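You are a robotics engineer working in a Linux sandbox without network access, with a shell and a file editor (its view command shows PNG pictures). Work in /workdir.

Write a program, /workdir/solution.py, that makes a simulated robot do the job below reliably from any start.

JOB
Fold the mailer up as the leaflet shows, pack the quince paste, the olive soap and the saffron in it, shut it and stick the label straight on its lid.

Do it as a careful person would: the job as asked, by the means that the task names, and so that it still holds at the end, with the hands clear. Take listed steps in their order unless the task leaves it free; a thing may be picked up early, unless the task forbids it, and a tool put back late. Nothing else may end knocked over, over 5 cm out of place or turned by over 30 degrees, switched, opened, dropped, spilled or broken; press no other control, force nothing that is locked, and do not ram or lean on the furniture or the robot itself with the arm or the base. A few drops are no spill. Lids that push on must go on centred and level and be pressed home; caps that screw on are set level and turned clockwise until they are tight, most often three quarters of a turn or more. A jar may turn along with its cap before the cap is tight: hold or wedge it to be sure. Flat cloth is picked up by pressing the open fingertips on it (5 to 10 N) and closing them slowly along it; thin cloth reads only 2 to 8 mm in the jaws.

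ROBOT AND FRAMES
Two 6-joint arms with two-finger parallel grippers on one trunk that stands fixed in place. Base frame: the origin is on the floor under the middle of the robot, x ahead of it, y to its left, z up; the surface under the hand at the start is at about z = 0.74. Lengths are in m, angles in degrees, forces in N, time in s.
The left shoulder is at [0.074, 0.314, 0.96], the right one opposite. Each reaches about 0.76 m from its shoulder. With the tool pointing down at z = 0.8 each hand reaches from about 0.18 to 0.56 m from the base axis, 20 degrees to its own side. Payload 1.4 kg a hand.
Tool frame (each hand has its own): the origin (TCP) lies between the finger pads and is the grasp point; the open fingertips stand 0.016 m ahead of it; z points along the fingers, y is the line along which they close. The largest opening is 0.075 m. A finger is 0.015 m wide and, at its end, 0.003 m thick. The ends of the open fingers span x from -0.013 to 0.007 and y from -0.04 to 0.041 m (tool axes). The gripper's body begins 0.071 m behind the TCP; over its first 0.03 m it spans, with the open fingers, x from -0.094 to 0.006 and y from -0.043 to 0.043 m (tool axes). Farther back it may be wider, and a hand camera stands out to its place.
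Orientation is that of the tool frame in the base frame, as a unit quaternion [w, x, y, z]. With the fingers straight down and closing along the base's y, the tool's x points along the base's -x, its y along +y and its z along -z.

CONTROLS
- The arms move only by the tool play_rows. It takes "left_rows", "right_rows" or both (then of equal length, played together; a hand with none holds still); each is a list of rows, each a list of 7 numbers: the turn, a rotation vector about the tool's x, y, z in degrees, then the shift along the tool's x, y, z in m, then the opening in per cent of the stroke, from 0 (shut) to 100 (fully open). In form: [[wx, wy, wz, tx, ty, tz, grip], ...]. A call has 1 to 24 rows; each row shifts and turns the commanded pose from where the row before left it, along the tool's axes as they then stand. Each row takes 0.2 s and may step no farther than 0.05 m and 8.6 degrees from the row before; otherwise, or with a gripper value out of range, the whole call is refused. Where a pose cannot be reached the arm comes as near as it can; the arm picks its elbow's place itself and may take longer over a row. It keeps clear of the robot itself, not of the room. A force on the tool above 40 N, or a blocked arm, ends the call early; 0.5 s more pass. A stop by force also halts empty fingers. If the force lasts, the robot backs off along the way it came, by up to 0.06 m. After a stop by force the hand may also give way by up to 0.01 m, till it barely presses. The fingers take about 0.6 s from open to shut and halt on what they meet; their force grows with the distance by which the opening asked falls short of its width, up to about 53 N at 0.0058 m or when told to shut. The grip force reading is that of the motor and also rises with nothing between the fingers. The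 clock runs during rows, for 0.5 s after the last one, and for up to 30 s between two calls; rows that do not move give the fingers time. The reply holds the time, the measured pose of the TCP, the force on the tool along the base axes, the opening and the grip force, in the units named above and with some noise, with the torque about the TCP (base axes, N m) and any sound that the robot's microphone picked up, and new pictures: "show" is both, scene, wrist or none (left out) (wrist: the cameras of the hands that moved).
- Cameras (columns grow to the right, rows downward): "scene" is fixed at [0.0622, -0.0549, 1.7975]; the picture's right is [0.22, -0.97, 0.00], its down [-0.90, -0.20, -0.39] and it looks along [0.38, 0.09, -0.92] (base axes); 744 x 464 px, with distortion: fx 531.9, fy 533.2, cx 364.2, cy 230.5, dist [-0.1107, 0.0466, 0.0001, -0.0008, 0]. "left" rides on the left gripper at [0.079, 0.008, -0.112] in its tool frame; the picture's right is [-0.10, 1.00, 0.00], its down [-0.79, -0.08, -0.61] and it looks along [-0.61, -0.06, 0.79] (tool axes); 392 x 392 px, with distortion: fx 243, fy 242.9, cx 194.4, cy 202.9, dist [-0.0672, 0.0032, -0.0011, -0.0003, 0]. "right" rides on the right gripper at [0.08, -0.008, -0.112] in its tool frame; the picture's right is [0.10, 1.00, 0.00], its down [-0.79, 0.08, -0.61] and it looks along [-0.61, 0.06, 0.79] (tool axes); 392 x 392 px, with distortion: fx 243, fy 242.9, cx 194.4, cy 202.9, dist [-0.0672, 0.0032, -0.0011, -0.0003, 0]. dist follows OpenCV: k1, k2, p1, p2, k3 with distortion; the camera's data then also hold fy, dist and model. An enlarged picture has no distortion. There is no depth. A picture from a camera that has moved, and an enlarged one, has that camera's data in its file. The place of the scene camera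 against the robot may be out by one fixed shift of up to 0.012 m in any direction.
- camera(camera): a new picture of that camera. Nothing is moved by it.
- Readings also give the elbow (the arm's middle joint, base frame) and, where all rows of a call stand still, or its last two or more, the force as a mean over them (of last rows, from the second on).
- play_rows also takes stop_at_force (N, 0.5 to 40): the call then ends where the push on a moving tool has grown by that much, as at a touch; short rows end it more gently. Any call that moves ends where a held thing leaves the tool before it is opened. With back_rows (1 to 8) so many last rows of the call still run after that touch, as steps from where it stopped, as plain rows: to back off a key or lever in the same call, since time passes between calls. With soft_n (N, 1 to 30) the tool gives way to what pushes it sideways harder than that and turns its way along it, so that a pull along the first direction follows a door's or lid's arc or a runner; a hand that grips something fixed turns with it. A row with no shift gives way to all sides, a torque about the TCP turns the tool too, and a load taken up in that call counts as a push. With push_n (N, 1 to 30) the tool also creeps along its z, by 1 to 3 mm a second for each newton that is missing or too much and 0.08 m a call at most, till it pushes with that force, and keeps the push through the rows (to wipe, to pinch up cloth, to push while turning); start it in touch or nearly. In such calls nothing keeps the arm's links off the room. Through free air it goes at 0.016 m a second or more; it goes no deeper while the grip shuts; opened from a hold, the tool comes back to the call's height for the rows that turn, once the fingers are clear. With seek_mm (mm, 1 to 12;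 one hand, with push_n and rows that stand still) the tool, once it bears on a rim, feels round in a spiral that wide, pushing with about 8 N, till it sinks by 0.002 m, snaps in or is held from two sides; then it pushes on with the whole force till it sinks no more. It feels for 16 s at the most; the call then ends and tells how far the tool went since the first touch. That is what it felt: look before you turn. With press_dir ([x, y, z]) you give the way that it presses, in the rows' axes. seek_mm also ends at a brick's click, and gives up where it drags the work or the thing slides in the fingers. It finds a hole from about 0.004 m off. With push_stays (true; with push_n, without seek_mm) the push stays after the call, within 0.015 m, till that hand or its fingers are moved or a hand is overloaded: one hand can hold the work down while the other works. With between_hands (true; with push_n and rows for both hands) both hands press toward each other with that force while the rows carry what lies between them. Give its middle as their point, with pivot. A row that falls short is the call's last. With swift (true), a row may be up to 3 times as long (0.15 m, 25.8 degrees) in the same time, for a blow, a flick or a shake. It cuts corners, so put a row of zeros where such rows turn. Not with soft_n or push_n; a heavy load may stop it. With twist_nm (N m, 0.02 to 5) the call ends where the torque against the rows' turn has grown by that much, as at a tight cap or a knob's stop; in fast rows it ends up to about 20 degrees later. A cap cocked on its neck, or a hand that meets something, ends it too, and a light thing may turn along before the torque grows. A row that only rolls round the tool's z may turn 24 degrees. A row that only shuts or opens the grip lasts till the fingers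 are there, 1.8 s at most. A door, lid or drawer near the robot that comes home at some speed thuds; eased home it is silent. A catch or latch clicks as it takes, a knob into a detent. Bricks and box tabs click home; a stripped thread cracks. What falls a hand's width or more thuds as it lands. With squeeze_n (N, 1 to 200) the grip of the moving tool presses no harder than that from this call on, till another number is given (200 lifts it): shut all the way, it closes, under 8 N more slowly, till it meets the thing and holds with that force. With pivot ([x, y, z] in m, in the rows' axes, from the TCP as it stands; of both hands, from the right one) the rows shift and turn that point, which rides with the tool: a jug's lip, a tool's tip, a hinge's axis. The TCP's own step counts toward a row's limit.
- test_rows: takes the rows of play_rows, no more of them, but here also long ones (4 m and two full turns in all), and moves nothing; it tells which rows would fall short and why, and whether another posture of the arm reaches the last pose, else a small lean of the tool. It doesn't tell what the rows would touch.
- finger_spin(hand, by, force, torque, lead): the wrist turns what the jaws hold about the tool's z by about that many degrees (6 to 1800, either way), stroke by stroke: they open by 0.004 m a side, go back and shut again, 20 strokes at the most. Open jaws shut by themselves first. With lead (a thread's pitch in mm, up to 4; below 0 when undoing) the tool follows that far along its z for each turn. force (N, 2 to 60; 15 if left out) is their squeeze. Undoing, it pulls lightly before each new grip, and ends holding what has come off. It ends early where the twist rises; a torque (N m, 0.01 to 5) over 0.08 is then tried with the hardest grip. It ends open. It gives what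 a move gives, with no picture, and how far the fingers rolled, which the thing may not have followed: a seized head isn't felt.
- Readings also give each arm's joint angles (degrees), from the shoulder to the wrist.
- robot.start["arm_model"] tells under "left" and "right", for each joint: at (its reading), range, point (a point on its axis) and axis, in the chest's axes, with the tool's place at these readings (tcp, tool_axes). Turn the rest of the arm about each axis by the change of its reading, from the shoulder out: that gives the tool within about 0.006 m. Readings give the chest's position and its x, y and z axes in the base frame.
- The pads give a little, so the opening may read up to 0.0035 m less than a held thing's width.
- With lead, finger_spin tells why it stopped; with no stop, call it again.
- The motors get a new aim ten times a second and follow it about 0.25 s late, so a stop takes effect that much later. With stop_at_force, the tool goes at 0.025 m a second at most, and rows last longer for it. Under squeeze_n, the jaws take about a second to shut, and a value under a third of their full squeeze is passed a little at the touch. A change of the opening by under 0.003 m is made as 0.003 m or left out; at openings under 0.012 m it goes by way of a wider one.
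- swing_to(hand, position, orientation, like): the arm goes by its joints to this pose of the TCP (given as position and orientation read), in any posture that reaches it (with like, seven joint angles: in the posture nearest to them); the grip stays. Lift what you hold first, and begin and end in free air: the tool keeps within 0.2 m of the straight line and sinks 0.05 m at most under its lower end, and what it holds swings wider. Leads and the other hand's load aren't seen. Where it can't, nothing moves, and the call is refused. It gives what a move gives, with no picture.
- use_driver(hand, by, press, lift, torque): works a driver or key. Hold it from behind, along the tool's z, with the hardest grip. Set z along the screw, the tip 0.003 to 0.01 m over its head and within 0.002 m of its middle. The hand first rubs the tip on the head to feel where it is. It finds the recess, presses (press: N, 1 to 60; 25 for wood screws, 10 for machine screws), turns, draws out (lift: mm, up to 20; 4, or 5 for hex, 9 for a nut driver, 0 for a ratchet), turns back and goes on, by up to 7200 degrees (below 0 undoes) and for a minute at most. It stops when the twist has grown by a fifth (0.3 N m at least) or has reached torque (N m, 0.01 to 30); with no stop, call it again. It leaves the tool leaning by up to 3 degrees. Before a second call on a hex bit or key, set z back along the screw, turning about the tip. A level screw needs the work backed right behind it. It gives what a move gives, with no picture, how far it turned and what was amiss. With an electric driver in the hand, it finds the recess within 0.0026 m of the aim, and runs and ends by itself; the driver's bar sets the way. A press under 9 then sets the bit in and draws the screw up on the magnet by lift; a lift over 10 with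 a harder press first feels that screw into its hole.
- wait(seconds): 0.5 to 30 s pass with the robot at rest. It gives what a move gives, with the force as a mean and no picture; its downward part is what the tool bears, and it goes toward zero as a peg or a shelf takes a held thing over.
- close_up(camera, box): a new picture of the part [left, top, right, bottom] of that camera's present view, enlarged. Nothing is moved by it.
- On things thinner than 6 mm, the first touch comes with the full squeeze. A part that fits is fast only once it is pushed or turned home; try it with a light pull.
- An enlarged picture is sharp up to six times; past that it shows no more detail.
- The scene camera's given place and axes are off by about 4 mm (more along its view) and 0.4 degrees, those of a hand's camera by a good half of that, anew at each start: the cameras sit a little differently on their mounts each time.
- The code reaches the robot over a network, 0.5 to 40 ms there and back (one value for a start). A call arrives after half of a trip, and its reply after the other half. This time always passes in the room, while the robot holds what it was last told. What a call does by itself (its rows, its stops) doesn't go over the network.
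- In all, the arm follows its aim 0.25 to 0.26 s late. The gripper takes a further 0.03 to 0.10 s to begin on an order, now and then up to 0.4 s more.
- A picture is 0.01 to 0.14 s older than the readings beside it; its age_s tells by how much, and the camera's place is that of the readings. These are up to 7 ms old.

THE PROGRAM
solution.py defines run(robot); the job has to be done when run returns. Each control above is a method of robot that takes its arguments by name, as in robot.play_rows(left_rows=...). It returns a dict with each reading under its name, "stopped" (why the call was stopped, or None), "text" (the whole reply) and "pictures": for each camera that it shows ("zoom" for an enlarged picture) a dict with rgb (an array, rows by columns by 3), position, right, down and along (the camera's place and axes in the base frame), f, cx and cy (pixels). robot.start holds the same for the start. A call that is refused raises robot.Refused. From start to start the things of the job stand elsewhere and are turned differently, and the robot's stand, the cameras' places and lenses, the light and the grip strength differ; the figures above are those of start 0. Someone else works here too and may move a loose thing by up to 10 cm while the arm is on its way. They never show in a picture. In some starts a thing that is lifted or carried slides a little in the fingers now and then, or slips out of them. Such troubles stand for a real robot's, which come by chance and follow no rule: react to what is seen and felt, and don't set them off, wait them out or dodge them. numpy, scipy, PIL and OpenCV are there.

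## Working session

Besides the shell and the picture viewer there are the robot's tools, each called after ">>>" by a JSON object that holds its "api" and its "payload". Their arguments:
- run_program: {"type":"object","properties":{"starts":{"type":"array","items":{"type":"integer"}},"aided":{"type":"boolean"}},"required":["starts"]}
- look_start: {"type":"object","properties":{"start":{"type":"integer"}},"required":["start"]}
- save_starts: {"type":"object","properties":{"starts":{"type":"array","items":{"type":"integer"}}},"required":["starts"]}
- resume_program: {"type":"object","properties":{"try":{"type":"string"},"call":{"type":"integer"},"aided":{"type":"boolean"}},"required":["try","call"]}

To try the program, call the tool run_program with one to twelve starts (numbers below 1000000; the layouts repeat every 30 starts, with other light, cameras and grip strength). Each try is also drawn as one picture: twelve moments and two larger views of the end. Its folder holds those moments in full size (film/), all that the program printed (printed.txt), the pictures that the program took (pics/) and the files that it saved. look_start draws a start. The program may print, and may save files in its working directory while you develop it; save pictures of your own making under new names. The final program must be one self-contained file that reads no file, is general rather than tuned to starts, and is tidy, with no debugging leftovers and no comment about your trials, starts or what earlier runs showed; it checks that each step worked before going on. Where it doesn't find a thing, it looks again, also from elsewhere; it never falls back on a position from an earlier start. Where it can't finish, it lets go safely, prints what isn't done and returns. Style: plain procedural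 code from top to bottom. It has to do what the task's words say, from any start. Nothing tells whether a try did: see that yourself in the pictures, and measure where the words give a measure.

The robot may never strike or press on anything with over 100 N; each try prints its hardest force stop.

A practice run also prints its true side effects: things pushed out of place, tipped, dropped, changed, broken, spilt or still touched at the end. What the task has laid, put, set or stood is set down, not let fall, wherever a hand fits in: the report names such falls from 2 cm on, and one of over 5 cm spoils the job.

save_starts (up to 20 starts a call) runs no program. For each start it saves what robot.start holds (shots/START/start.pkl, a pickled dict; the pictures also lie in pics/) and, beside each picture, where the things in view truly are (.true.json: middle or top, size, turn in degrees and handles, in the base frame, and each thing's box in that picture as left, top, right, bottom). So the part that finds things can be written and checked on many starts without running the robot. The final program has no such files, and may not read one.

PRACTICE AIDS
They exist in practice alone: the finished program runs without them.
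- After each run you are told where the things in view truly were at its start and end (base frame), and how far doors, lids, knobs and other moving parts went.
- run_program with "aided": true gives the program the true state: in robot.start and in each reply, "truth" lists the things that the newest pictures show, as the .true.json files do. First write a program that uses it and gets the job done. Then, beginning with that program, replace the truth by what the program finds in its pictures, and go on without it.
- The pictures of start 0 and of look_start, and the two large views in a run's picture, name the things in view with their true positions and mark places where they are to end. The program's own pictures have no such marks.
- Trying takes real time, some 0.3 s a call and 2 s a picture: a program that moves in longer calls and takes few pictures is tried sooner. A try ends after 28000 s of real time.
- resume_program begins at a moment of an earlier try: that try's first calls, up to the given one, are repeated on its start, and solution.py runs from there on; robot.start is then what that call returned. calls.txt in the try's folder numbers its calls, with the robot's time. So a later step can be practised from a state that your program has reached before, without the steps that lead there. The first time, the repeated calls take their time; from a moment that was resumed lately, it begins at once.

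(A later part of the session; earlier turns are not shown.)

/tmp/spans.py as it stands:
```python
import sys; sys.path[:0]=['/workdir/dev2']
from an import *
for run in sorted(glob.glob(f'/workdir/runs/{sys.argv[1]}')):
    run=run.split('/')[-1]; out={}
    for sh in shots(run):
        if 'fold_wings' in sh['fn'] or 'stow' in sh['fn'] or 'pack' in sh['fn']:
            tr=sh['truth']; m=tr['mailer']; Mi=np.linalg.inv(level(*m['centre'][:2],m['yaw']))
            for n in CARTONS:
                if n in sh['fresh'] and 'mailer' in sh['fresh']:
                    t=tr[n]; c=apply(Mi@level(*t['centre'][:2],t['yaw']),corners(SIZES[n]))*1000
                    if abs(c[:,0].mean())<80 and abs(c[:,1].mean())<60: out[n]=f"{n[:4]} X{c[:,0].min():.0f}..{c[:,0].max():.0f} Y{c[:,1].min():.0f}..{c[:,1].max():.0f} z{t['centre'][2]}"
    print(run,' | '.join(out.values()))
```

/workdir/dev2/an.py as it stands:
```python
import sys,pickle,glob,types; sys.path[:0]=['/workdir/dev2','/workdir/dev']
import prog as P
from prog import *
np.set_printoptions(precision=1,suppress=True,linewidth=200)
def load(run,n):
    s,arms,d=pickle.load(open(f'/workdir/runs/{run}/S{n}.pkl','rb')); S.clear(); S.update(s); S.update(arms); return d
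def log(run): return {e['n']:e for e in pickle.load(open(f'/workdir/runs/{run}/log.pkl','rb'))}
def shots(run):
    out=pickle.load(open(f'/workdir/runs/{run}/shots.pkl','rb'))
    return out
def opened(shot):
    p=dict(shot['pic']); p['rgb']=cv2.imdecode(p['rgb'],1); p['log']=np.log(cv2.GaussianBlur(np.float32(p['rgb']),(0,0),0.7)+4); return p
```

>>> {"api": "run_program", "payload": {"starts": [53,55,56,32,33,41,49,30,38,46,45,58], "aided": true}}

```text
start 53: the program ran to its end; ended at 1145 s after 1070 calls; force stops 0; side effects: none; picture: runs/102_start53/film.png
truly, at the start (base frame, m): mailer middle [0.469, 0.085, 0.741], turned 78.0 degrees; quince paste middle [0.363, 0.496, 0.749], turned -158.0 degrees; olive soap middle [0.329, 0.377, 0.749], turned -135.0 degrees; saffron middle [0.3, -0.177, 0.748], turned -117.0 degrees; label middle [0.508, -0.225, 0.815], turned -81.0 degrees; mailer right lid wing middle [0.323, 0.224, 0.741], turned to 0.0 degrees (shut 90.0, open 0.0); mailer right back ear middle [0.41, 0.214, 0.741], turned to 0.0 degrees (shut 90.0, open 0.0); mailer lid middle [0.301, 0.12, 0.741], turned to -0.0 degrees (shut 90.0, open 0.0); mailer back wall middle [0.384, 0.103, 0.741], turned to -0.0 degrees (shut 90.0, open 0.0); mailer left lid wing middle [0.28, 0.016, 0.741], turned to 0.0 degrees (shut 90.0, open 0.0); mailer tuck flap middle [0.222, 0.137, 0.741], turned to -0.0 degrees (shut 90.0, open 0.0); mailer left back ear middle [0.362, -0.009, 0.741], turned to 0.0 degrees (shut 90.0, open 0.0); mailer right outer wall middle [0.495, 0.208, 0.741], turned to -0.0 degrees (shut 90.0, open 0.0); mailer right wall top middle [0.503, 0.243, 0.741], turned to 0.0 degrees (shut 90.0, open 0.0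); mailer right inner wall middle [0.51, 0.277, 0.741], turned to 0.0 degrees (shut 90.0, open 0.0); mailer left wall top middle [0.436, -0.074, 0.741], turned to 0.0 degrees (shut 90.0, open 0.0)
truly, at the end (base frame, m): mailer middle [0.414, 0.095, 0.741], turned -89.0 degrees; label middle [0.414, 0.072, 0.806], turned -90.0 degrees; mailer left wall top middle [0.413, 0.185, 0.807], turned to 81.9 degrees (shut 90.0, open 0.0); mailer left front ear middle [0.382, 0.184, 0.773], turned to 89.5 degrees (shut 90.0, open 0.0); mailer left outer wall middle [0.413, 0.188, 0.774], turned to 89.6 degrees (shut 90.0, open 0.0); mailer left inner wall middle [0.413, 0.181, 0.776], turned to 97.4 degrees (shut 90.0, open 0.0); mailer left lid wing middle [0.415, 0.173, 0.781], turned to 99.2 degrees (shut 90.0, open 0.0)
truly, parts that move: mailer right lid wing turns from 90 (shut) to 0 (open) degrees: 0 at the start, -1.5 to 172 on the way, 99.3 at the end; mailer right back ear turns from 90 (shut) to 0 (open) degrees: 0 at the start, -68.6 to 151.4 on the way, 89.5 at the end; mailer lid turns from 90 (shut) to 0 (open) degrees: -0 at the start, -28.5 to 91.5 on the way, 91.5 at the end; mailer back wall turns from 90 (shut) to 0 (open) degrees: -0 at the start, -0 to 158.3 on the way, 91 at the end; mailer left lid wing turns from 90 (shut) to 0 (open) degrees: 0 at the start, -0.9 to 172 on the way, 99.2 at the end; mailer tuck flap turns from 90 (shut) to 0 (open) degrees: -0 at the start, -0 to 115.1 on the way, 88.1 at the end; mailer left back ear turns from 90 (shut) to 0 (open) degrees: 0 at the start, -68.6 to 164.6 on the way, 89.5 at the end; mailer right outer wall turns from 90 (shut) to 0 (open) degrees: -0 at the start, -0 to 90.4 on the way,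 89.6 at the end

start 55: the program ran to its end; ended at 1116 s after 1073 calls; force stops 0; side effects: none; picture: runs/102_start55/film.png
truly, at the start (base frame, m): mailer middle [0.35, 0.047, 0.741], turned -58.0 degrees; quince paste middle [0.22, 0.32, 0.749], turned -96.0 degrees; mailer inside top [0.353, 0.049, 0.743], turned -58.0 degrees; olive soap middle [0.446, 0.321, 0.749], turned 20.0 degrees; saffron middle [0.386, -0.241, 0.748], turned 13.0 degrees; label middle [0.531, -0.228, 0.815], turned -73.0 degrees; mailer right front ear middle [0.338, -0.095, 0.741], turned to -0.0 degrees (shut 90.0, open 0.0); mailer right outer wall middle [0.416, -0.061, 0.741], turned to -0.0 degrees (shut 90.0, open 0.0); mailer front wall middle [0.277, 0.001, 0.741], turned to 0.0 degrees (shut 90.0, open 0.0); mailer right wall top middle [0.435, -0.091, 0.741], turned to 0.0 degrees (shut 90.0, open 0.0); mailer right inner wall middle [0.454, -0.121, 0.741], turned to 0.0 degrees (shut 90.0, open 0.0); mailer left outer wall middle [0.283, 0.154, 0.741], turned to -0.0 degrees (shut 90.0, open 0.0); mailer left wall top middle [0.265, 0.184, 0.741], turned to 0.0 degrees (shut 90.0, open 0.0); mailer left inner wall middle [0.246, 0.214, 0.741], turned to 0.0 degrees (shut 90.0, open 0.0); mailer left back ear middle [0.362, 0.188, 0.741], turned to 0.0 degrees (shut 90.0, open 0.0); mailer right back ear middle [0.482, -0.005, 0.741], turned to 0.0 degrees (shut 90.0, open 0.0)
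truly, at the end (base frame, m): mailer middle [0.404, 0.108, 0.741], turned -89.0 degrees; label middle [0.403, 0.092, 0.806], turned -89.0 degrees; mailer left wall top middle [0.402, 0.198, 0.807], turned to 83.9 degrees (shut 90.0, open 0.0); mailer left front ear middle [0.371, 0.197, 0.773], turned to 89.5 degrees (shut 90.0, open 0.0); mailer left outer wall middle [0.402, 0.201, 0.774], turned to 89.6 degrees (shut 90.0, open 0.0); mailer left inner wall middle [0.402, 0.194, 0.775], turned to 95.4 degrees (shut 90.0, open 0.0); mailer left lid wing middle [0.403, 0.186, 0.781], turned to 99.5 degrees (shut 90.0, open 0.0)
truly, parts that move: mailer right front ear turns from 90 (shut) to 0 (open) degrees: -0 at the start, -45.7 to 141.8 on the way, 89.5 at the end; mailer right outer wall turns from 90 (shut) to 0 (open) degrees: -0 at the start, -0 to 90.4 on the way, 89.7 at the end; mailer front wall turns from 90 (shut) to 0 (open) degrees: 0 at the start, 0 to 151.7 on the way, 89.3 at the end; mailer right wall top turns from 90 (shut) to 0 (open) degrees: 0 at the start, 0 to 92.7 on the way, 79.9 at the end; mailer right inner wall turns from 90 (shut) to 0 (open) degrees: 0 at the start, 0 to 111.2 on the way, 99.4 at the end; mailer left outer wall turns from 90 (shut) to 0 (open) degrees: -0 at the start, -0 to 90.4 on the way, 89.6 at the end; mailer left wall top turns from 90 (shut) to 0 (open) degrees: 0 at the start, 0 to 99.2 on the way, 83.9 at the end; mailer left inner wall turns from 90 (shut) to 0 (open) degrees: 0 at the start, 0 to 109.4 on the way, 95.4 at the end

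start 56: the program ran to its end; ended at 1112 s after 1090 calls; force stops 0; side effects: none; picture: runs/102_start56/film.png
truly, at the start (base frame, m): mailer middle [0.463, -0.032, 0.741], turned -94.0 degrees; quince paste middle [0.429, 0.3, 0.749], turned -39.0 degrees; mailer inside top [0.467, -0.033, 0.743], turned -94.0 degrees; olive soap middle [0.677, 0.241, 0.749], turned -159.0 degrees; saffron middle [0.582, -0.213, 0.748], turned -109.0 degrees; label middle [0.571, -0.328, 0.815], turned -115.0 degrees; mailer left front ear middle [0.387, 0.088, 0.741], turned to -0.0 degrees (shut 90.0, open 0.0); mailer front wall middle [0.377, -0.026, 0.741], turned to 0.0 degrees (shut 90.0, open 0.0); mailer left outer wall middle [0.472, 0.093, 0.741], turned to -0.0 degrees (shut 90.0, open 0.0); mailer left wall top middle [0.475, 0.129, 0.741], turned to 0.0 degrees (shut 90.0, open 0.0); mailer left inner wall middle [0.478, 0.164, 0.741], turned to 0.0 degrees (shut 90.0, open 0.0); mailer left back ear middle [0.556, 0.075, 0.741], turned to 0.0 degrees (shut 90.0, open 0.0); mailer right front ear middle [0.37, -0.139, 0.741], turned to -0.0 degrees (shut 90.0, open 0.0); mailer right inner wall middle [0.449, -0.229, 0.741], turned to 0.0 degrees (shut 90.0, open 0.0); mailer back wall middle [0.55, -0.039, 0.741], turned to -0.0 degrees (shut 90.0, open 0.0); mailer right outer wall middle [0.454, -0.158, 0.741], turned to -0.0 degrees (shut 90.0, open 0.0)
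truly, at the end (base frame, m): mailer middle [0.405, 0.111, 0.741], turned -88.0 degrees; label middle [0.402, 0.093, 0.806], turned -87.0 degrees; mailer left wall top middle [0.402, 0.201, 0.807], turned to 80.6 degrees (shut 90.0, open 0.0); mailer left front ear middle [0.371, 0.2, 0.773], turned to 89.5 degrees (shut 90.0, open 0.0); mailer left outer wall middle [0.402, 0.205, 0.774], turned to 89.6 degrees (shut 90.0, open 0.0); mailer left inner wall middle [0.402, 0.197, 0.776], turned to 98.6 degrees (shut 90.0, open 0.0); mailer left lid wing middle [0.404, 0.189, 0.781], turned to 99.3 degrees (shut 90.0, open 0.0)
truly, parts that move: mailer left front ear turns from 90 (shut) to 0 (open) degrees: -0 at the start, -68.5 to 143.5 on the way, 89.5 at the end; mailer front wall turns from 90 (shut) to 0 (open) degrees: 0 at the start, 0 to 158.4 on the way, 89.3 at the end; mailer left outer wall turns from 90 (shut) to 0 (open) degrees: -0 at the start, -0.3 to 90.4 on the way, 89.6 at the end; mailer left wall top turns from 90 (shut) to 0 (open) degrees: 0 at the start, 0 to 98.7 on the way, 80.6 at the end; mailer left inner wall turns from 90 (shut) to 0 (open) degrees: 0 at the start, 0 to 107.1 on the way, 98.6 at the end; mailer left back ear turns from 90 (shut) to 0 (open) degrees: 0 at the start, -69.2 to 160.4 on the way, 89.5 at the end; mailer right front ear turns from 90 (shut) to 0 (open) degrees: -0 at the start, -68.5 to 138.6 on the way, 89.5 at the end; mailer right inner wall turns from 90 (shut) to 0 (open) degrees: 0 at the start, 0 to 108.7 on the way, 97.9 at the end

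start 32: the program ran to its end; ended at 1095 s after 1057 calls; force stops 0; side effects: none; picture: runs/102_start32/film.png
truly, at the start (base frame, m): mailer middle [0.399, 0.12, 0.741], turned -80.0 degrees; quince paste middle [0.583, 0.336, 0.749], turned 77.0 degrees; mailer inside top [0.403, 0.12, 0.743], turned -80.0 degrees; olive soap middle [0.395, 0.443, 0.749], turned 170.0 degrees; saffron middle [0.289, -0.078, 0.748], turned 166.0 degrees; label middle [0.568, -0.28, 0.815], turned -63.0 degrees; mailer left front ear middle [0.295, 0.216, 0.741], turned to -0.0 degrees (shut 90.0, open 0.0); mailer left wall top middle [0.37, 0.279, 0.741], turned to 0.0 degrees (shut 90.0, open 0.0); mailer left outer wall middle [0.376, 0.244, 0.741], turned to -0.0 degrees (shut 90.0, open 0.0); mailer left inner wall middle [0.364, 0.313, 0.741], turned to 0.0 degrees (shut 90.0, open 0.0); mailer front wall middle [0.314, 0.104, 0.741], turned to 0.0 degrees (shut 90.0, open 0.0); mailer left back ear middle [0.462, 0.247, 0.741], turned to 0.0 degrees (shut 90.0, open 0.0); mailer back wall middle [0.484, 0.135, 0.741], turned to -0.0 degrees (shut 90.0, open 0.0); mailer left lid wing middle [0.549, 0.255, 0.741], turned to 0.0 degrees (shut 90.0, open 0.0); mailer right front ear middle [0.336, -0.008, 0.741], turned to -0.0 degrees (shut 90.0, open 0.0); mailer lid middle [0.568, 0.15, 0.741], turned to -0.0 degrees (shut 90.0, open 0.0)
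truly, at the end (base frame, m): mailer middle [0.411, 0.111, 0.741], turned -89.0 degrees; label middle [0.406, 0.089, 0.806], turned -89.0 degrees; mailer left wall top middle [0.409, 0.201, 0.807], turned to 81.0 degrees (shut 90.0, open 0.0); mailer left front ear middle [0.379, 0.201, 0.773], turned to 89.5 degrees (shut 90.0, open 0.0); mailer left outer wall middle [0.409, 0.205, 0.774], turned to 89.6 degrees (shut 90.0, open 0.0); mailer left inner wall middle [0.409, 0.197, 0.776], turned to 98.3 degrees (shut 90.0, open 0.0); mailer left lid wing middle [0.411, 0.189, 0.781], turned to 99.4 degrees (shut 90.0, open 0.0)
truly, parts that move: mailer left front ear turns from 90 (shut) to 0 (open) degrees: -0 at the start, -30.8 to 140.8 on the way, 89.5 at the end; mailer left wall top turns from 90 (shut) to 0 (open) degrees: 0 at the start, 0 to 98.9 on the way, 81 at the end; mailer left outer wall turns from 90 (shut) to 0 (open) degrees: -0 at the start, -0 to 90.4 on the way, 89.6 at the end; mailer left inner wall turns from 90 (shut) to 0 (open) degrees: 0 at the start, 0 to 111.8 on the way, 98.3 at the end; mailer front wall turns from 90 (shut) to 0 (open) degrees: 0 at the start, 0 to 147.9 on the way, 89.3 at the end; mailer left back ear turns from 90 (shut) to 0 (open) degrees: 0 at the start, -71.4 to 172 on the way, 89.5 at the end; mailer back wall turns from 90 (shut) to 0 (open) degrees: -0 at the start, -0 to 159.1 on the way, 91 at the end; mailer left lid wing turns from 90 (shut) to 0 (open) degrees: 0 at the start, -1.4 to 172 on the way, 99.4 at the end

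start 33: the program ran to its end; ended at 1066 s after 1015 calls; force stops 0; side effects: none; picture: runs/102_start33/film.png
truly, at the start (base frame, m): mailer middle [0.426, 0.11, 0.741], turned -88.0 degrees; quince paste middle [0.649, 0.284, 0.749], turned 179.0 degrees; mailer inside top [0.43, 0.11, 0.743], turned -88.0 degrees; olive soap middle [0.444, 0.503, 0.749], turned 53.0 degrees; saffron middle [0.397, -0.258, 0.748], turned 33.0 degrees; label middle [0.534, -0.229, 0.815], turned -91.0 degrees; mailer right front ear middle [0.345, -0.007, 0.741], turned to -0.0 degrees (shut 90.0, open 0.0); mailer left front ear middle [0.337, 0.22, 0.741], turned to -0.0 degrees (shut 90.0, open 0.0); mailer left outer wall middle [0.421, 0.236, 0.741], turned to -0.0 degrees (shut 90.0, open 0.0); mailer left wall top middle [0.42, 0.271, 0.741], turned to 0.0 degrees (shut 90.0, open 0.0); mailer left inner wall middle [0.418, 0.307, 0.741], turned to 0.0 degrees (shut 90.0, open 0.0); mailer front wall middle [0.34, 0.106, 0.741], turned to -0.0 degrees (shut 90.0, open 0.0); mailer right wall top middle [0.432, -0.052, 0.741], turned to 0.0 degrees (shut 90.0, open 0.0); mailer right outer wall middle [0.431, -0.016, 0.741], turned to -0.0 degrees (shut 90.0, open 0.0); mailer right inner wall middle [0.434, -0.087, 0.741], turned to 0.0 degrees (shut 90.0, open 0.0); mailer left back ear middle [0.507, 0.227, 0.741], turned to 0.0 degrees (shut 90.0, open 0.0)
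truly, at the end (base frame, m): mailer middle [0.415, 0.114, 0.741], turned -89.0 degrees; label middle [0.415, 0.091, 0.806], turned -89.0 degrees; mailer left wall top middle [0.413, 0.204, 0.807], turned to 80.6 degrees (shut 90.0, open 0.0); mailer left front ear middle [0.383, 0.203, 0.773], turned to 89.5 degrees (shut 90.0, open 0.0); mailer left outer wall middle [0.413, 0.207, 0.774], turned to 89.6 degrees (shut 90.0, open 0.0); mailer left inner wall middle [0.413, 0.2, 0.776], turned to 98.7 degrees (shut 90.0, open 0.0); mailer left lid wing middle [0.415, 0.192, 0.781], turned to 99.3 degrees (shut 90.0, open 0.0)
truly, parts that move: mailer right front ear turns from 90 (shut) to 0 (open) degrees: -0 at the start, -69.1 to 141.9 on the way, 89.5 at the end; mailer left front ear turns from 90 (shut) to 0 (open) degrees: -0 at the start, -69.1 to 145.9 on the way, 89.5 at the end; mailer left outer wall turns from 90 (shut) to 0 (open) degrees: -0 at the start, -0.3 to 90.4 on the way, 89.6 at the end; mailer left wall top turns from 90 (shut) to 0 (open) degrees: 0 at the start, 0 to 99 on the way, 80.6 at the end; mailer left inner wall turns from 90 (shut) to 0 (open) degrees: 0 at the start, 0 to 107.9 on the way, 98.7 at the end; mailer front wall turns from 90 (shut) to 0 (open) degrees: -0 at the start, -0 to 158.5 on the way, 89.3 at the end; mailer right wall top turns from 90 (shut) to 0 (open) degrees: 0 at the start, 0 to 98.7 on the way, 81 at the end; mailer right outer wall turns from 90 (shut) to 0 (open) degrees: -0 at the start, -0 to 90.4 on the way, 89.6 at the end

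start 41: the program ran to its end; ended at 1137 s after 1095 calls; force stops 0; side effects: none; picture: runs/102_start41/film.png
truly, at the start (base frame, m): mailer middle [0.425, 0.13, 0.741], turned 136.0 degrees; quince paste middle [0.517, 0.443, 0.749], turned 110.0 degrees; mailer inside top [0.422, 0.127, 0.743], turned 136.0 degrees; olive soap middle [0.339, 0.369, 0.749], turned -62.0 degrees; saffron middle [0.426, -0.283, 0.748], turned 112.0 degrees; label middle [0.59, -0.222, 0.815], turned -112.0 degrees; mailer right wall top middle [0.308, 0.242, 0.741], turned to 0.0 degrees (shut 90.0, open 0.0); mailer right inner wall middle [0.282, 0.266, 0.741], turned to 0.0 degrees (shut 90.0, open 0.0); mailer right outer wall middle [0.334, 0.217, 0.741], turned to -0.0 degrees (shut 90.0, open 0.0); mailer right front ear middle [0.401, 0.27, 0.741], turned to -0.0 degrees (shut 90.0, open 0.0); mailer right back ear middle [0.284, 0.147, 0.741], turned to 0.0 degrees (shut 90.0, open 0.0); mailer right lid wing middle [0.229, 0.08, 0.741], turned to -0.0 degrees (shut 90.0, open 0.0); mailer front wall middle [0.484, 0.192, 0.741], turned to 0.0 degrees (shut 90.0, open 0.0); mailer back wall middle [0.364, 0.067, 0.741], turned to -0.0 degrees (shut 90.0, open 0.0); mailer lid middle [0.306, 0.006, 0.741], turned to -0.0 degrees (shut 90.0, open 0.0); mailer left front ear middle [0.566, 0.112, 0.741], turned to -0.0 degrees (shut 90.0, open 0.0)
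truly, at the end (base frame, m): mailer middle [0.414, 0.103, 0.741], turned -89.0 degrees; label middle [0.416, 0.081, 0.806], turned -90.0 degrees; mailer left wall top middle [0.413, 0.193, 0.807], turned to 81.1 degrees (shut 90.0, open 0.0); mailer left outer wall middle [0.413, 0.196, 0.774], turned to 89.6 degrees (shut 90.0, open 0.0); mailer left inner wall middle [0.413, 0.189, 0.776], turned to 98.2 degrees (shut 90.0, open 0.0); mailer left lid wing middle [0.414, 0.181, 0.781], turned to 99.4 degrees (shut 90.0, open 0.0)
truly, parts that move: mailer right wall top turns from 90 (shut) to 0 (open) degrees: 0 at the start, 0 to 97.8 on the way, 80.6 at the end; mailer right inner wall turns from 90 (shut) to 0 (open) degrees: 0 at the start, 0 to 99 on the way, 98.7 at the end; mailer right outer wall turns from 90 (shut) to 0 (open) degrees: -0 at the start, -0 to 90.4 on the way, 89.6 at the end; mailer right front ear turns from 90 (shut) to 0 (open) degrees: -0 at the start, -70 to 142 on the way, 89.5 at the end; mailer right back ear turns from 90 (shut) to 0 (open) degrees: 0 at the start, -70.7 to 140.7 on the way, 89.5 at the end; mailer right lid wing turns from 90 (shut) to 0 (open) degrees: -0 at the start, -0.9 to 172 on the way, 99.2 at the end; mailer front wall turns from 90 (shut) to 0 (open) degrees: 0 at the start, 0 to 158.8 on the way, 89.3 at the end; mailer back wall turns from 90 (shut) to 0 (open) degrees: -0 at the start, -0 to 158.9 on the way, 91 at the end

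start 49: the program ran to its end; ended at 1139 s after 1131 calls; force stops 0; side effects: none; picture: runs/102_start49/film.png
truly, at the start (base frame, m): mailer middle [0.445, 0.057, 0.741], turned -102.0 degrees; quince paste middle [0.455, 0.404, 0.749], turned -130.0 degrees; mailer inside top [0.449, 0.057, 0.743], turned -102.0 degrees; olive soap middle [0.69, 0.205, 0.749], turned -26.0 degrees; saffron middle [0.705, -0.121, 0.748], turned 51.0 degrees; label middle [0.513, -0.293, 0.815], turned -74.0 degrees; mailer left front ear middle [0.386, 0.187, 0.741], turned to -0.0 degrees (shut 90.0, open 0.0); mailer front wall middle [0.361, 0.076, 0.741], turned to 0.0 degrees (shut 90.0, open 0.0); mailer left outer wall middle [0.472, 0.181, 0.741], turned to -0.0 degrees (shut 90.0, open 0.0); mailer left wall top middle [0.479, 0.216, 0.741], turned to 0.0 degrees (shut 90.0, open 0.0); mailer left inner wall middle [0.487, 0.25, 0.741], turned to 0.0 degrees (shut 90.0, open 0.0); mailer left back ear middle [0.552, 0.151, 0.741], turned to 0.0 degrees (shut 90.0, open 0.0); mailer right front ear middle [0.338, -0.036, 0.741], turned to -0.0 degrees (shut 90.0, open 0.0); mailer back wall middle [0.53, 0.039, 0.741], turned to -0.0 degrees (shut 90.0, open 0.0); mailer right outer wall middle [0.419, -0.066, 0.741], turned to -0.0 degrees (shut 90.0, open 0.0); mailer left lid wing middle [0.635, 0.125, 0.741], turned to 0.0 degrees (shut 90.0, open 0.0)
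truly, at the end (base frame, m): mailer middle [0.4, 0.101, 0.741], turned -88.0 degrees; label middle [0.402, 0.082, 0.806], turned -88.0 degrees; mailer left wall top middle [0.396, 0.191, 0.807], turned to 81.4 degrees (shut 90.0, open 0.0); mailer left front ear middle [0.366, 0.19, 0.773], turned to 89.5 degrees (shut 90.0, open 0.0); mailer left outer wall middle [0.396, 0.194, 0.774], turned to 89.6 degrees (shut 90.0, open 0.0); mailer left inner wall middle [0.396, 0.187, 0.776], turned to 97.9 degrees (shut 90.0, open 0.0); mailer left lid wing middle [0.398, 0.179, 0.781], turned to 99.1 degrees (shut 90.0, open 0.0)
truly, parts that move: mailer left front ear turns from 90 (shut) to 0 (open) degrees: -0 at the start, -27.9 to 143.4 on the way, 89.5 at the end; mailer front wall turns from 90 (shut) to 0 (open) degrees: 0 at the start, 0 to 147.3 on the way, 89.3 at the end; mailer left outer wall turns from 90 (shut) to 0 (open) degrees: -0 at the start, -0.2 to 90.4 on the way, 89.6 at the end; mailer left wall top turns from 90 (shut) to 0 (open) degrees: 0 at the start, 0 to 98.8 on the way, 81.4 at the end; mailer left inner wall turns from 90 (shut) to 0 (open) degrees: 0 at the start, 0 to 105.8 on the way, 97.9 at the end; mailer left back ear turns from 90 (shut) to 0 (open) degrees: 0 at the start, -69.5 to 162.3 on the way, 89.5 at the end; mailer right front ear turns from 90 (shut) to 0 (open) degrees: -0 at the start, -27.9 to 139.6 on the way, 89.5 at the end; mailer back wall turns from 90 (shut) to 0 (open) degrees: -0 at the start, -0.1 to 158.5 on the way, 91 at the end

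start 30: the program ran to its end; ended at 997 s after 974 calls; force stops 0; side effects: none; picture: runs/102_start30/film.png
truly, at the start (base frame, m): mailer middle [0.369, 0.075, 0.741], turned -60.0 degrees; quince paste middle [0.47, 0.502, 0.749], turned 112.0 degrees; mailer inside top [0.372, 0.077, 0.743], turned -60.0 degrees; olive soap middle [0.623, 0.391, 0.749], turned -141.0 degrees; saffron middle [0.456, -0.208, 0.748], turned 3.0 degrees; label middle [0.535, -0.246, 0.815], turned -104.0 degrees; mailer left outer wall middle [0.306, 0.184, 0.741], turned to -0.0 degrees (shut 90.0, open 0.0); mailer left wall top middle [0.288, 0.215, 0.741], turned to 0.0 degrees (shut 90.0, open 0.0); mailer left inner wall middle [0.271, 0.246, 0.741], turned to 0.0 degrees (shut 90.0, open 0.0); mailer left front ear middle [0.238, 0.131, 0.741], turned to -0.0 degrees (shut 90.0, open 0.0); mailer left back ear middle [0.386, 0.216, 0.741], turned to 0.0 degrees (shut 90.0, open 0.0); mailer front wall middle [0.294, 0.032, 0.741], turned to 0.0 degrees (shut 90.0, open 0.0); mailer back wall middle [0.444, 0.118, 0.741], turned to -0.0 degrees (shut 90.0, open 0.0); mailer left lid wing middle [0.465, 0.252, 0.741], turned to 0.0 degrees (shut 90.0, open 0.0); mailer lid middle [0.518, 0.16, 0.741], turned to -0.0 degrees (shut 90.0, open 0.0); mailer right front ear middle [0.351, -0.066, 0.741], turned to -0.0 degrees (shut 90.0, open 0.0)
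truly, at the end (base frame, m): mailer middle [0.391, 0.09, 0.741], turned -88.0 degrees; label middle [0.394, 0.069, 0.806], turned -88.0 degrees; mailer left wall top middle [0.388, 0.18, 0.807], turned to 80.5 degrees (shut 90.0, open 0.0); mailer left front ear middle [0.358, 0.179, 0.773], turned to 89.5 degrees (shut 90.0, open 0.0); mailer left outer wall middle [0.388, 0.183, 0.774], turned to 89.6 degrees (shut 90.0, open 0.0); mailer left inner wall middle [0.388, 0.176, 0.776], turned to 98.8 degrees (shut 90.0, open 0.0); mailer left lid wing middle [0.39, 0.168, 0.781], turned to 99.2 degrees (shut 90.0, open 0.0)
truly, parts that move: mailer left outer wall turns from 90 (shut) to 0 (open) degrees: -0 at the start, -0 to 90.4 on the way, 89.6 at the end; mailer left wall top turns from 90 (shut) to 0 (open) degrees: 0 at the start, 0 to 99 on the way, 80.5 at the end; mailer left inner wall turns from 90 (shut) to 0 (open) degrees: 0 at the start, 0 to 98.9 on the way, 98.8 at the end; mailer left front ear turns from 90 (shut) to 0 (open) degrees: -0 at the start, -69.1 to 144.3 on the way, 89.5 at the end; mailer left back ear turns from 90 (shut) to 0 (open) degrees: 0 at the start, -68.2 to 162.2 on the way, 89.5 at the end; mailer front wall turns from 90 (shut) to 0 (open) degrees: 0 at the start, 0 to 158.5 on the way, 89.3 at the end; mailer back wall turns from 90 (shut) to 0 (open) degrees: -0 at the start, -0 to 158.2 on the way, 91 at the end; mailer left lid wing turns from 90 (shut) to 0 (open) degrees: 0 at the start, 0 to 172 on the way, 99.2 at the end

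start 38: the program ran to its end; ended at 1149 s after 1134 calls; force stops 0; side effects: none; picture: runs/102_start38/film.png
truly, at the start (base frame, m): mailer middle [0.426, 0.04, 0.741], turned -146.0 degrees; quince paste middle [0.486, 0.388, 0.749], turned -111.0 degrees; mailer inside top [0.428, 0.036, 0.743], turned -146.0 degrees; olive soap middle [0.394, 0.235, 0.749], turned -50.0 degrees; saffron middle [0.458, -0.374, 0.748], turned 71.0 degrees; label middle [0.528, -0.358, 0.815], turned -87.0 degrees; mailer right back ear middle [0.378, -0.094, 0.741], turned to 0.0 degrees (shut 90.0, open 0.0); mailer right wall top middle [0.291, -0.05, 0.741], turned to 0.0 degrees (shut 90.0, open 0.0); mailer right inner wall middle [0.262, -0.07, 0.741], turned to 0.0 degrees (shut 90.0, open 0.0); mailer right outer wall middle [0.321, -0.03, 0.741], turned to -0.0 degrees (shut 90.0, open 0.0); mailer right lid wing middle [0.433, -0.162, 0.741], turned to 0.0 degrees (shut 90.0, open 0.0); mailer front wall middle [0.378, 0.111, 0.741], turned to 0.0 degrees (shut 90.0, open 0.0); mailer right front ear middle [0.284, 0.047, 0.741], turned to -0.0 degrees (shut 90.0, open 0.0); mailer back wall middle [0.474, -0.032, 0.741], turned to -0.0 degrees (shut 90.0, open 0.0); mailer lid middle [0.521, -0.103, 0.741], turned to -0.0 degrees (shut 90.0, open 0.0); mailer left front ear middle [0.473, 0.174, 0.741], turned to -0.0 degrees (shut 90.0, open 0.0)
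truly, at the end (base frame, m): mailer middle [0.411, 0.103, 0.741], turned -90.0 degrees; label middle [0.405, 0.081, 0.806], turned -90.0 degrees; mailer left wall top middle [0.411, 0.193, 0.807], turned to 80.5 degrees (shut 90.0, open 0.0); mailer left front ear middle [0.381, 0.193, 0.773], turned to 89.5 degrees (shut 90.0, open 0.0); mailer left outer wall middle [0.411, 0.196, 0.774], turned to 89.6 degrees (shut 90.0, open 0.0); mailer left inner wall middle [0.411, 0.189, 0.776], turned to 98.8 degrees (shut 90.0, open 0.0); mailer left lid wing middle [0.413, 0.181, 0.781], turned to 99.7 degrees (shut 90.0, open 0.0); label feeder middle [0.568, -0.355, 0.777], turned -87.0 degrees
truly, parts that move: mailer right back ear turns from 90 (shut) to 0 (open) degrees: 0 at the start, -70.8 to 148.4 on the way, 89.5 at the end; mailer right wall top turns from 90 (shut) to 0 (open) degrees: 0 at the start, 0 to 99.3 on the way, 80.2 at the end; mailer right inner wall turns from 90 (shut) to 0 (open) degrees: 0 at the start, 0 to 106.4 on the way, 99.1 at the end; mailer right outer wall turns from 90 (shut) to 0 (open) degrees: -0 at the start, -0 to 90.4 on the way, 89.7 at the end; mailer right lid wing turns from 90 (shut) to 0 (open) degrees: 0 at the start, -1.5 to 172 on the way, 99 at the end; mailer front wall turns from 90 (shut) to 0 (open) degrees: 0 at the start, 0 to 147.4 on the way, 89.3 at the end; mailer right front ear turns from 90 (shut) to 0 (open) degrees: -0 at the start, -28.3 to 141.7 on the way, 89.5 at the end; mailer back wall turns from 90 (shut) to 0 (open) degrees: -0 at the start, -0 to 158.9 on the way, 91 at the end

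start 46: the program ran to its end; ended at 1073 s after 1034 calls; force stops 0; side effects: none; picture: runs/102_start46/film.png
truly, at the start (base frame, m): mailer middle [0.424, 0.078, 0.741], turned -98.0 degrees; quince paste middle [0.352, 0.529, 0.749], turned -54.0 degrees; mailer inside top [0.428, 0.077, 0.743], turned -98.0 degrees; olive soap middle [0.505, 0.405, 0.749], turned -149.0 degrees; saffron middle [0.607, -0.169, 0.748], turned -33.0 degrees; label middle [0.413, -0.236, 0.815], turned -74.0 degrees; label feeder middle [0.452, -0.224, 0.777], turned -74.0 degrees; mailer right inner wall middle [0.398, -0.118, 0.741], turned to 0.0 degrees (shut 90.0, open 0.0); mailer right wall top middle [0.403, -0.083, 0.741], turned to 0.0 degrees (shut 90.0, open 0.0); mailer left inner wall middle [0.45, 0.273, 0.741], turned to 0.0 degrees (shut 90.0, open 0.0); mailer right outer wall middle [0.407, -0.047, 0.741], turned to -0.0 degrees (shut 90.0, open 0.0); mailer right front ear middle [0.325, -0.024, 0.741], turned to -0.0 degrees (shut 90.0, open 0.0); mailer left wall top middle [0.445, 0.238, 0.741], turned to 0.0 degrees (shut 90.0, open 0.0); mailer left front ear middle [0.355, 0.202, 0.741], turned to -0.0 degrees (shut 90.0, open 0.0)
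truly, at the end (base frame, m): mailer middle [0.411, 0.102, 0.741], turned -90.0 degrees; label middle [0.409, 0.081, 0.806], turned -90.0 degrees; mailer left wall top middle [0.411, 0.192, 0.807], turned to 81.0 degrees (shut 90.0, open 0.0); mailer left front ear middle [0.38, 0.191, 0.773], turned to 89.5 degrees (shut 90.0, open 0.0); mailer left outer wall middle [0.41, 0.195, 0.774], turned to 89.6 degrees (shut 90.0, open 0.0); label feeder middle [0.452, -0.224, 0.777], turned -74.0 degrees; mailer left inner wall middle [0.411, 0.188, 0.776], turned to 98.3 degrees (shut 90.0, open 0.0); mailer left lid wing middle [0.412, 0.18, 0.781], turned to 99.4 degrees (shut 90.0, open 0.0)
truly, parts that move: mailer right inner wall turns from 90 (shut) to 0 (open) degrees: 0 at the start, 0 to 108.5 on the way, 98.1 at the end; mailer right wall top turns from 90 (shut) to 0 (open) degrees: 0 at the start, 0 to 98.8 on the way, 81.2 at the end; mailer left inner wall turns from 90 (shut) to 0 (open) degrees: 0 at the start, 0 to 110.9 on the way, 98.3 at the end; mailer right outer wall turns from 90 (shut) to 0 (open) degrees: -0 at the start, -0 to 90.4 on the way, 89.6 at the end; mailer right front ear turns from 90 (shut) to 0 (open) degrees: -0 at the start, -42.7 to 141.3 on the way, 89.5 at the end; mailer left wall top turns from 90 (shut) to 0 (open) degrees: 0 at the start, 0 to 99.1 on the way, 81 at the end; mailer left front ear turns from 90 (shut) to 0 (open) degrees: -0 at the start, -42.7 to 144 on the way, 89.5 at the end; mailer left outer wall turns from 90 (shut) to 0 (open) degrees: -0 at the start, -0 to 90.4 on the way, 89.6 at the end

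start 45: the program ran to its end; ended at 1178 s after 1103 calls; force stops 0; side effects: none; picture: runs/102_start45/film.png
truly, at the start (base frame, m): mailer middle [0.408, -0.028, 0.741], turned -9.0 degrees; quince paste middle [0.325, 0.422, 0.749], turned 145.0 degrees; mailer inside top [0.409, -0.024, 0.743], turned -9.0 degrees; olive soap middle [0.264, 0.285, 0.749], turned -21.0 degrees; saffron middle [0.272, -0.2, 0.748], turned -16.0 degrees; label middle [0.398, -0.232, 0.815], turned -119.0 degrees; mailer left front ear middle [0.282, -0.094, 0.741], turned to -0.0 degrees (shut 90.0, open 0.0); mailer front wall middle [0.394, -0.113, 0.741], turned to 0.0 degrees (shut 90.0, open 0.0); mailer left outer wall middle [0.284, -0.008, 0.741], turned to -0.0 degrees (shut 90.0, open 0.0); mailer left wall top middle [0.248, -0.002, 0.741], turned to 0.0 degrees (shut 90.0, open 0.0); mailer left lid wing middle [0.331, 0.158, 0.741], turned to 0.0 degrees (shut 90.0, open 0.0); mailer left inner wall middle [0.214, 0.003, 0.741], turned to 0.0 degrees (shut 90.0, open 0.0); label feeder middle [0.434, -0.251, 0.777], turned -119.0 degrees; mailer left back ear middle [0.309, 0.074, 0.741], turned to 0.0 degrees (shut 90.0, open 0.0); mailer back wall middle [0.422, 0.058, 0.741], turned to -0.0 degrees (shut 90.0, open 0.0); mailer right front ear middle [0.507, -0.13, 0.741], turned to -0.0 degrees (shut 90.0, open 0.0)
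truly, at the end (base frame, m): mailer middle [0.406, 0.101, 0.741], turned -90.0 degrees; label middle [0.407, 0.081, 0.806], turned -90.0 degrees; label feeder middle [0.434, -0.251, 0.777], turned -119.0 degrees; mailer left wall top middle [0.405, 0.192, 0.807], turned to 80.5 degrees (shut 90.0, open 0.0); mailer left front ear middle [0.375, 0.191, 0.773], turned to 89.5 degrees (shut 90.0, open 0.0); mailer left outer wall middle [0.405, 0.195, 0.774], turned to 89.6 degrees (shut 90.0, open 0.0); mailer left inner wall middle [0.405, 0.188, 0.776], turned to 98.8 degrees (shut 90.0, open 0.0); mailer left lid wing middle [0.407, 0.179, 0.781], turned to 99.3 degrees (shut 90.0, open 0.0)
truly, parts that move: mailer left front ear turns from 90 (shut) to 0 (open) degrees: -0 at the start, -39.4 to 143.7 on the way, 89.5 at the end; mailer front wall turns from 90 (shut) to 0 (open) degrees: 0 at the start, 0 to 150 on the way, 89.4 at the end; mailer left outer wall turns from 90 (shut) to 0 (open) degrees: -0 at the start, -0 to 90.4 on the way, 89.6 at the end; mailer left wall top turns from 90 (shut) to 0 (open) degrees: 0 at the start, 0 to 98.8 on the way, 80.5 at the end; mailer left lid wing turns from 90 (shut) to 0 (open) degrees: 0 at the start, -0.1 to 172 on the way, 99.3 at the end; mailer left inner wall turns from 90 (shut) to 0 (open) degrees: 0 at the start, 0 to 104.4 on the way, 98.8 at the end; mailer left back ear turns from 90 (shut) to 0 (open) degrees: 0 at the start, -68.4 to 170.4 on the way, 89.5 at the end; mailer back wall turns from 90 (shut) to 0 (open) degrees: -0 at the start, -0 to 158.2 on the way, 91 at the end

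start 58: the program ran to its end; ended at 1100 s after 1061 calls; force stops 1, the hardest at 40 N; side effects: none; picture: runs/102_start58/film.png
truly, at the start (base frame, m): mailer middle [0.433, 0.012, 0.741], turned -95.0 degrees; quince paste middle [0.449, 0.293, 0.749], turned 173.0 degrees; mailer inside top [0.437, 0.012, 0.743], turned -95.0 degrees; olive soap middle [0.544, 0.355, 0.749], turned -106.0 degrees; saffron middle [0.357, -0.366, 0.748], turned -146.0 degrees; label middle [0.524, -0.251, 0.815], turned -105.0 degrees; mailer right front ear middle [0.338, -0.094, 0.741], turned to -0.0 degrees (shut 90.0, open 0.0); mailer left front ear middle [0.358, 0.133, 0.741], turned to -0.0 degrees (shut 90.0, open 0.0); mailer left wall top middle [0.447, 0.174, 0.741], turned to 0.0 degrees (shut 90.0, open 0.0); mailer left outer wall middle [0.444, 0.138, 0.741], turned to -0.0 degrees (shut 90.0, open 0.0); mailer left inner wall middle [0.45, 0.209, 0.741], turned to 0.0 degrees (shut 90.0, open 0.0); mailer right outer wall middle [0.422, -0.113, 0.741], turned to -0.0 degrees (shut 90.0, open 0.0); mailer right wall top middle [0.418, -0.149, 0.741], turned to 0.0 degrees (shut 90.0, open 0.0); mailer front wall middle [0.347, 0.02, 0.741], turned to 0.0 degrees (shut 90.0, open 0.0); mailer right inner wall middle [0.415, -0.184, 0.741], turned to 0.0 degrees (shut 90.0, open 0.0); mailer left back ear middle [0.527, 0.118, 0.741], turned to 0.0 degrees (shut 90.0, open 0.0)
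truly, at the end (base frame, m): mailer middle [0.409, 0.097, 0.741], turned -89.0 degrees; label middle [0.409, 0.076, 0.806], turned -90.0 degrees; mailer left wall top middle [0.408, 0.187, 0.807], turned to 80.9 degrees (shut 90.0, open 0.0); mailer left front ear middle [0.378, 0.186, 0.773], turned to 89.5 degrees (shut 90.0, open 0.0); mailer left outer wall middle [0.408, 0.19, 0.774], turned to 89.6 degrees (shut 90.0, open 0.0); mailer left inner wall middle [0.408, 0.183, 0.776], turned to 98.4 degrees (shut 90.0, open 0.0); mailer left lid wing middle [0.41, 0.175, 0.781], turned to 99.2 degrees (shut 90.0, open 0.0)
truly, parts that move: mailer right front ear turns from 90 (shut) to 0 (open) degrees: -0 at the start, -54.6 to 141.8 on the way, 89.5 at the end; mailer left front ear turns from 90 (shut) to 0 (open) degrees: -0 at the start, -54.6 to 143.5 on the way, 89.5 at the end; mailer left wall top turns from 90 (shut) to 0 (open) degrees: 0 at the start, 0 to 99.1 on the way, 80.9 at the end; mailer left outer wall turns from 90 (shut) to 0 (open) degrees: -0 at the start, -0 to 90.4 on the way, 89.6 at the end; mailer left inner wall turns from 90 (shut) to 0 (open) degrees: 0 at the start, 0 to 110.9 on the way, 98.4 at the end; mailer right outer wall turns from 90 (shut) to 0 (open) degrees: -0 at the start, -0 to 90.4 on the way, 89.6 at the end; mailer right wall top turns from 90 (shut) to 0 (open) degrees: 0 at the start, 0 to 98.8 on the way, 81.5 at the end; mailer front wall turns from 90 (shut) to 0 (open) degrees: 0 at the start, 0 to 154.3 on the way, 89.3 at the end
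```

```bash
cd /workdir
grep -E "FAIL|TROUBLE|PRINT|!!|Error" runs/102_start*/log.txt | grep -v "click" | cut -c10-230; python3 /tmp/spans.py '102_*'; grep -h "press_label" runs/102_start*/log.txt | grep -o "label\[.*" | tr '\n' ';'
```

```text
start38/log.txt:..pick(quince paste,left,0,28) @750-760 TROUBLE stopped in row 6 (left hand): the held thing left the tool; the commanded pose is now the measured one M(393,107,-106.4) t0 mine[0.8,-1.5,0.6] ba90 fr90 LBE9
start38/log.txt:.lay_label(-15) @1061-1081 TROUBLE right hand would fall short: row 2 (row 2: the arm would meet the other arm; short by 0.006 m and 0.0 degrees; another posture of the arm reaches the last pose) M(407,103
start38/log.txt:FAIL right hand would fall short: row 2 (row 2: the arm would meet the other arm; short by 0.006 m and 0.0 degrees; another posture of the arm reaches the last pose) ['stick_label:2009', 'lay_label:1988', 
start38/log.txt:PRINT Trouble: right hand would fall short: row 2 (row 2: the arm would meet the other arm; short by 0.006 m and 0.0 degrees; another posture of the arm rea
start38/log.txt:PRINT The right hand is hindered: right hand would fall short: row 1, 2, 3, 4 (row 1: the arm would meet the robot's body; short by 0.012 m and 0.0 degrees;
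start45/log.txt:FAIL the lid doesn't stay shut ['shut_lid:1924'] @953
start45/log.txt:PRINT Trouble: the lid doesn't stay shut.
start45/log.txt:FAIL the lid doesn't stay shut ['shut_lid:1924'] @998
start45/log.txt:PRINT Trouble: the lid doesn't stay shut.
start58/log.txt:  !! 330 carry:1588 stopped in row 13 (left hand): the force on the tool passed its limit at 40 N (the readings are from after the stop); the commanded pose is now the measured one  
start58/log.txt:..carry((420,150,-98.0)) @328-330 TROUBLE stopped in row 13 (left hand): the force on the tool passed its limit at 40 N (the readings are from after the stop); the commanded pose is now the measured one M(
start58/log.txt:.hand_over(left,(420,150,-98.0)) @309-330 TROUBLE stopped in row 13 (left hand): the force on the tool passed its limit at 40 N (the readings are from after the stop); the commanded pose is now the measure
start58/log.txt:FAIL stopped in row 13 (left hand): the force on the tool passed its limit at 40 N (the readings are from after the stop); the commanded pose is now the measured one ['fold_right_side:1753', 'fold_side:173
start58/log.txt:PRINT Trouble: stopped in row 13 (left hand): the force on the tool passed its limit at 40 N (the readings are from after the stop); the commanded pose is n
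102_start30 oliv X-68..-28 Y-30..30 z0.752 | quin X-27..21 Y-36..39 z0.752 | saff X20..56 Y-27..25 z0.751
102_start32 oliv X-64..-24 Y-24..36 z0.752 | quin X-24..24 Y-27..48 z0.752 | saff X23..61 Y-30..23 z0.751
102_start33 oliv X-63..-23 Y-25..35 z0.752 | quin X-21..28 Y-33..42 z0.752 | saff X27..64 Y-27..26 z0.751
102_start38 oliv X-62..-22 Y-29..31 z0.752 | quin X-22..27 Y-33..43 z0.752 | saff X26..63 Y-24..28 z0.751
102_start41 oliv X-65..-24 Y-23..37 z0.752 | quin X-25..24 Y-27..49 z0.752 | saff X23..60 Y-28..25 z0.751
102_start45 oliv X-72..-31 Y-22..38 z0.752 | quin X-32..17 Y-30..46 z0.752 | saff X16..53 Y-26..27 z0.751
102_start46 oliv X-65..-19 Y-22..41 z0.752 | quin X-15..33 Y-28..47 z0.752 | saff X33..69 Y-27..25 z0.751
102_start49 oliv X-67..-25 Y-27..34 z0.752 | quin X-26..24 Y-37..39 z0.752 | saff X22..60 Y-27..27 z0.751
102_start53 oliv X-70..-24 Y-29..35 z0.752 | quin X-23..25 Y-33..42 z0.752 | saff X25..62 Y-27..26 z0.751
102_start55 oliv X-66..-23 Y-26..36 z0.752 | quin X-21..27 Y-32..43 z0.752 | saff X28..64 Y-28..24 z0.751
102_start56 oliv X-71..-30 Y-26..34 z0.752 | quin X-31..18 Y-29..47 z0.752 | saff X19..56 Y-26..27 z0.751
102_start58 oliv X-63..-22 Y-25..36 z0.752 | quin X-17..31 Y-30..45 z0.752 | saff X30..66 Y-24..28 z0.751
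label[21.1,2.3,-0.0] z[0.804, 0.808] t3;label[21.9,-5.4,0.0] z[0.804, 0.808] t3;label[23.0,-0.4,-0.0] z[0.804, 0.808] t3;label[22.0,-6.0,-0.0] z[0.804, 0.808] t3;label[22.0,1.6,-1.0] z[0.804, 0.808] t3;label[20.0,1.0,0.0] z[0.804, 0.808] t3;label[21.0,-2.0,0.0] z[0.804, 0.808] t3;label[19.1,1.3,-0.0] z[0.804, 0.808] t3;label[23.0,-0.4,-1.0] z[0.804, 0.808] t3;label[16.0,-1.3,0.0] z[0.804, 0.808] t3;label[17.9,-3.6,1.0] z[0.804, 0.808] t3;label[21.0,-0.4,-1.0] z[0.804, 0.808] t3;
```

```bash
cd /workdir; F='s/ (LBE|LFE|LI|LO|LT|RBE|RFE|RI|RO|RT)[0-9-]+//g'; sed -n '/== 11/,/== 12/p' runs/102_start45/log.txt | sed -E "$F" | cut -c1-130; grep -E "stow|see @(7|8)" runs/102_start45/log.txt | sed -E "$F" | cut -c1-140 | head -12; grep -E "set_down" runs/102_start45/calls_log.txt | tail -5 | sed -E 's/\|M.*//' | cut -c1-100; echo; /tmp/g 102_start58 318 330 "$F" 150; sed -n '/== 6/,/== 7/p' runs/102_start58/log.txt | cut -c1-150
```

```text
== 11 shut_lid @903 921s real 1942s cpu 100s
.carry((410,100,-90.0)) @903-905 928s M(406,102,-90.2) t0 mine[0.7,-1.3,0.2] ba90 fr90 LW100 li-11 RW100 tu7
.see @908 rs [0.7,-1.3,0.2]->[2.3,-0.8,0.0] m0.01 
.bend_tuck() @908-916 944s M(406,102,-90.2) t0 mine[2.3,-0.8,0.0] ba90 fr90 LW100 li-10 RW100 tu102
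.take_over_tuck() @922-934 961s M(407,101,-90.2) t0 mine[1.3,-1.8,0.0] ba90 fr90 LW99 li-7 RW99 tu104
.lower_lid() @934-944 975s M(409,99,-90.2) t0 mine[-0.7,-3.8,0.0] ba91 fr90 LW100 li79 RW99 tu100
.see @953 lrs [-0.7,-3.8,0.0]->[1.7,-0.9,0.7] m0.03 *li81/78 tu91/100
FAIL the lid doesn't stay shut ['shut_lid:1924'] @953
PRINT Trouble: the lid doesn't stay shut.
.withdraw() @954-968 1003s M(409,99,-90.2) t0 mine[1.7,-0.9,0.7] ba91 fr90 LW100 li78 RW99 tu100
.see @975 lrs [1.7,-0.9,0.7]->[1.6,-1.5,1.0] m0.03 *li81/78 *tu91/100 *LW81/100 *RW88/99
.ease_lid() @975-989 1034s M(409,99,-90.2) t0 mine[1.6,-1.5,1.0] ba91 fr90 LW101 li79 RW99 tu99
.see @998 lrs [0.6,-1.5,1.0]->[1.0,-0.6,0.6] m0.02 *li82/79 tu90/99 LW80/100 RW88/99
FAIL the lid doesn't stay shut ['shut_lid:1924'] @998
PRINT Trouble: the lid doesn't stay shut.
.withdraw() @999-1013 1062s M(409,98,-90.2) t0 mine[1.0,-0.6,0.6] ba91 fr90 LW100 li79 RW99 tu99
.see @1020 lrs [1.0,-0.6,0.6]->[1.3,-1.1,0.6] m0.02 *li82/79 *tu91/99 *LW77/100 *RW88/99
.ease_lid() @1020-1034 1091s M(409,98,-90.2) t0 mine[1.3,-1.1,0.6] ba91 fr89 LW99 li92 RW99 tu88
.see @1043 lrs [0.3,-2.1,-0.4]->[1.2,-1.8,-0.1] m0.02 *li88/92 LW81/99 RW89/99
== 12 stick_label @1043 1101s real 2273s cpu 127s
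..stow(olive soap,left,0,28,(-0.032, -0.032, -0.032)) @679-701 713s True (418,138,160.8) in box[-30.7,6.3,-90.0] z0.752 t0
..see @709 rs [1.4,-1.6,0.0]->[1.5,-1.5,0.1] m0.01 
..stow(quince paste,left,0,28,(0.026, 0.026, 0.008)) @719-743 754s True (406,99,159.8) in box[11.0,8.0,-91.0] z0.752 t0
..see @751 ls [2.5,-1.2,0.1]->[2.0,-1.4,-0.1] m0.01 
..stow(saffron,right,270,15,(0.048, 0.057, 0.043)) @761-785 795s True (391,79,-20.2) in box[34.8,0.3,89.0] z0.751 t0
..see @792 lrs [2.0,-1.4,-0.1]->[2.0,-1.8,0.0] m0.02 
.see @803 ls [3.6,-0.4,0.2]->[1.2,-1.1,-0.3] m0.01 
.see @841 ls [0.2,-0.9,-0.3]->[0.9,-1.1,-0.4] m0.01 *LW97/100
..see @854 lrs [-1.3,3.4,-0.4]->[1.8,-1.2,0.3] m0.02 
.see @865 rs [4.7,-2.2,0.1]->[2.0,-0.3,0.3] m0.01 
769 782s set_down:1215 |r p[59,0,6] e[3,0,-3] F[6,-2,1] g52/7 
771 783s set_down:1215 |r p[47,0,9] e[2,0,0] F[6,-2,1] g52/7 
773 784s set_down:1215 |r p[39,-2,9] e[-2,-2,2] F[2,0,1] g52/7 
775 785s set_down:1215 |r p[40,0,8] e[-2,0,1] F[0,1,0] g52/7 
777 786s set_down:1217 |r p[48,1,3] e[7,1,-4] F[-4,1,2] g58 

324 pinch:1569 |l p[-54,-64,96] e[1,1,0] F[-1,4,1] g34 |M(423,152,-97.2) t0 ba89 fr86 li-14 tu13
326 pinch:1570 |l p[-54,-60,32] e[1,-2,-4] F[0,1,2] g34 |M(423,152,-97.2) t0 ba89 fr86 li-14 tu13
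328 pinch:1571 |l p[-54,-59,32] e[1,-2,-4] F[-1,1,3] g2/58 |M(423,152,-97.2) t0 ba89 fr84 li-14 tu13
330 carry:1588 |l p[-53,-61,34] e[2,-3,-2] F[0,0,0] g2/58 |M(418,152,-98.2) t0 ba89 fr85 li-14 tu13
  !! 330 carry:1588 stopped in row 13 (left hand): the force on the tool passed its limit at 40 N (the readings are from after the stop); the commande
== 6 turn_to_robot @301 329s real 462s cpu 31s
.pinch(left,0.045,0.35) @301-307 338s M(414,97,-5.2) t0 mine[2.0,-0.2,-0.5] ba92 fr85 LBE-41 LFE-26 li-14 RBE-41 RFE-26 tu13
.carry((420,150,-98.0)) @307-309 343s M(419,153,-97.2) t0 mine[2.0,-0.3,-0.4] ba90 fr88 LBE-41 LFE-26 li-14 RBE-41 RFE-26 tu13
== 7 fold_right_side @309 343s real 484s cpu 31s
```

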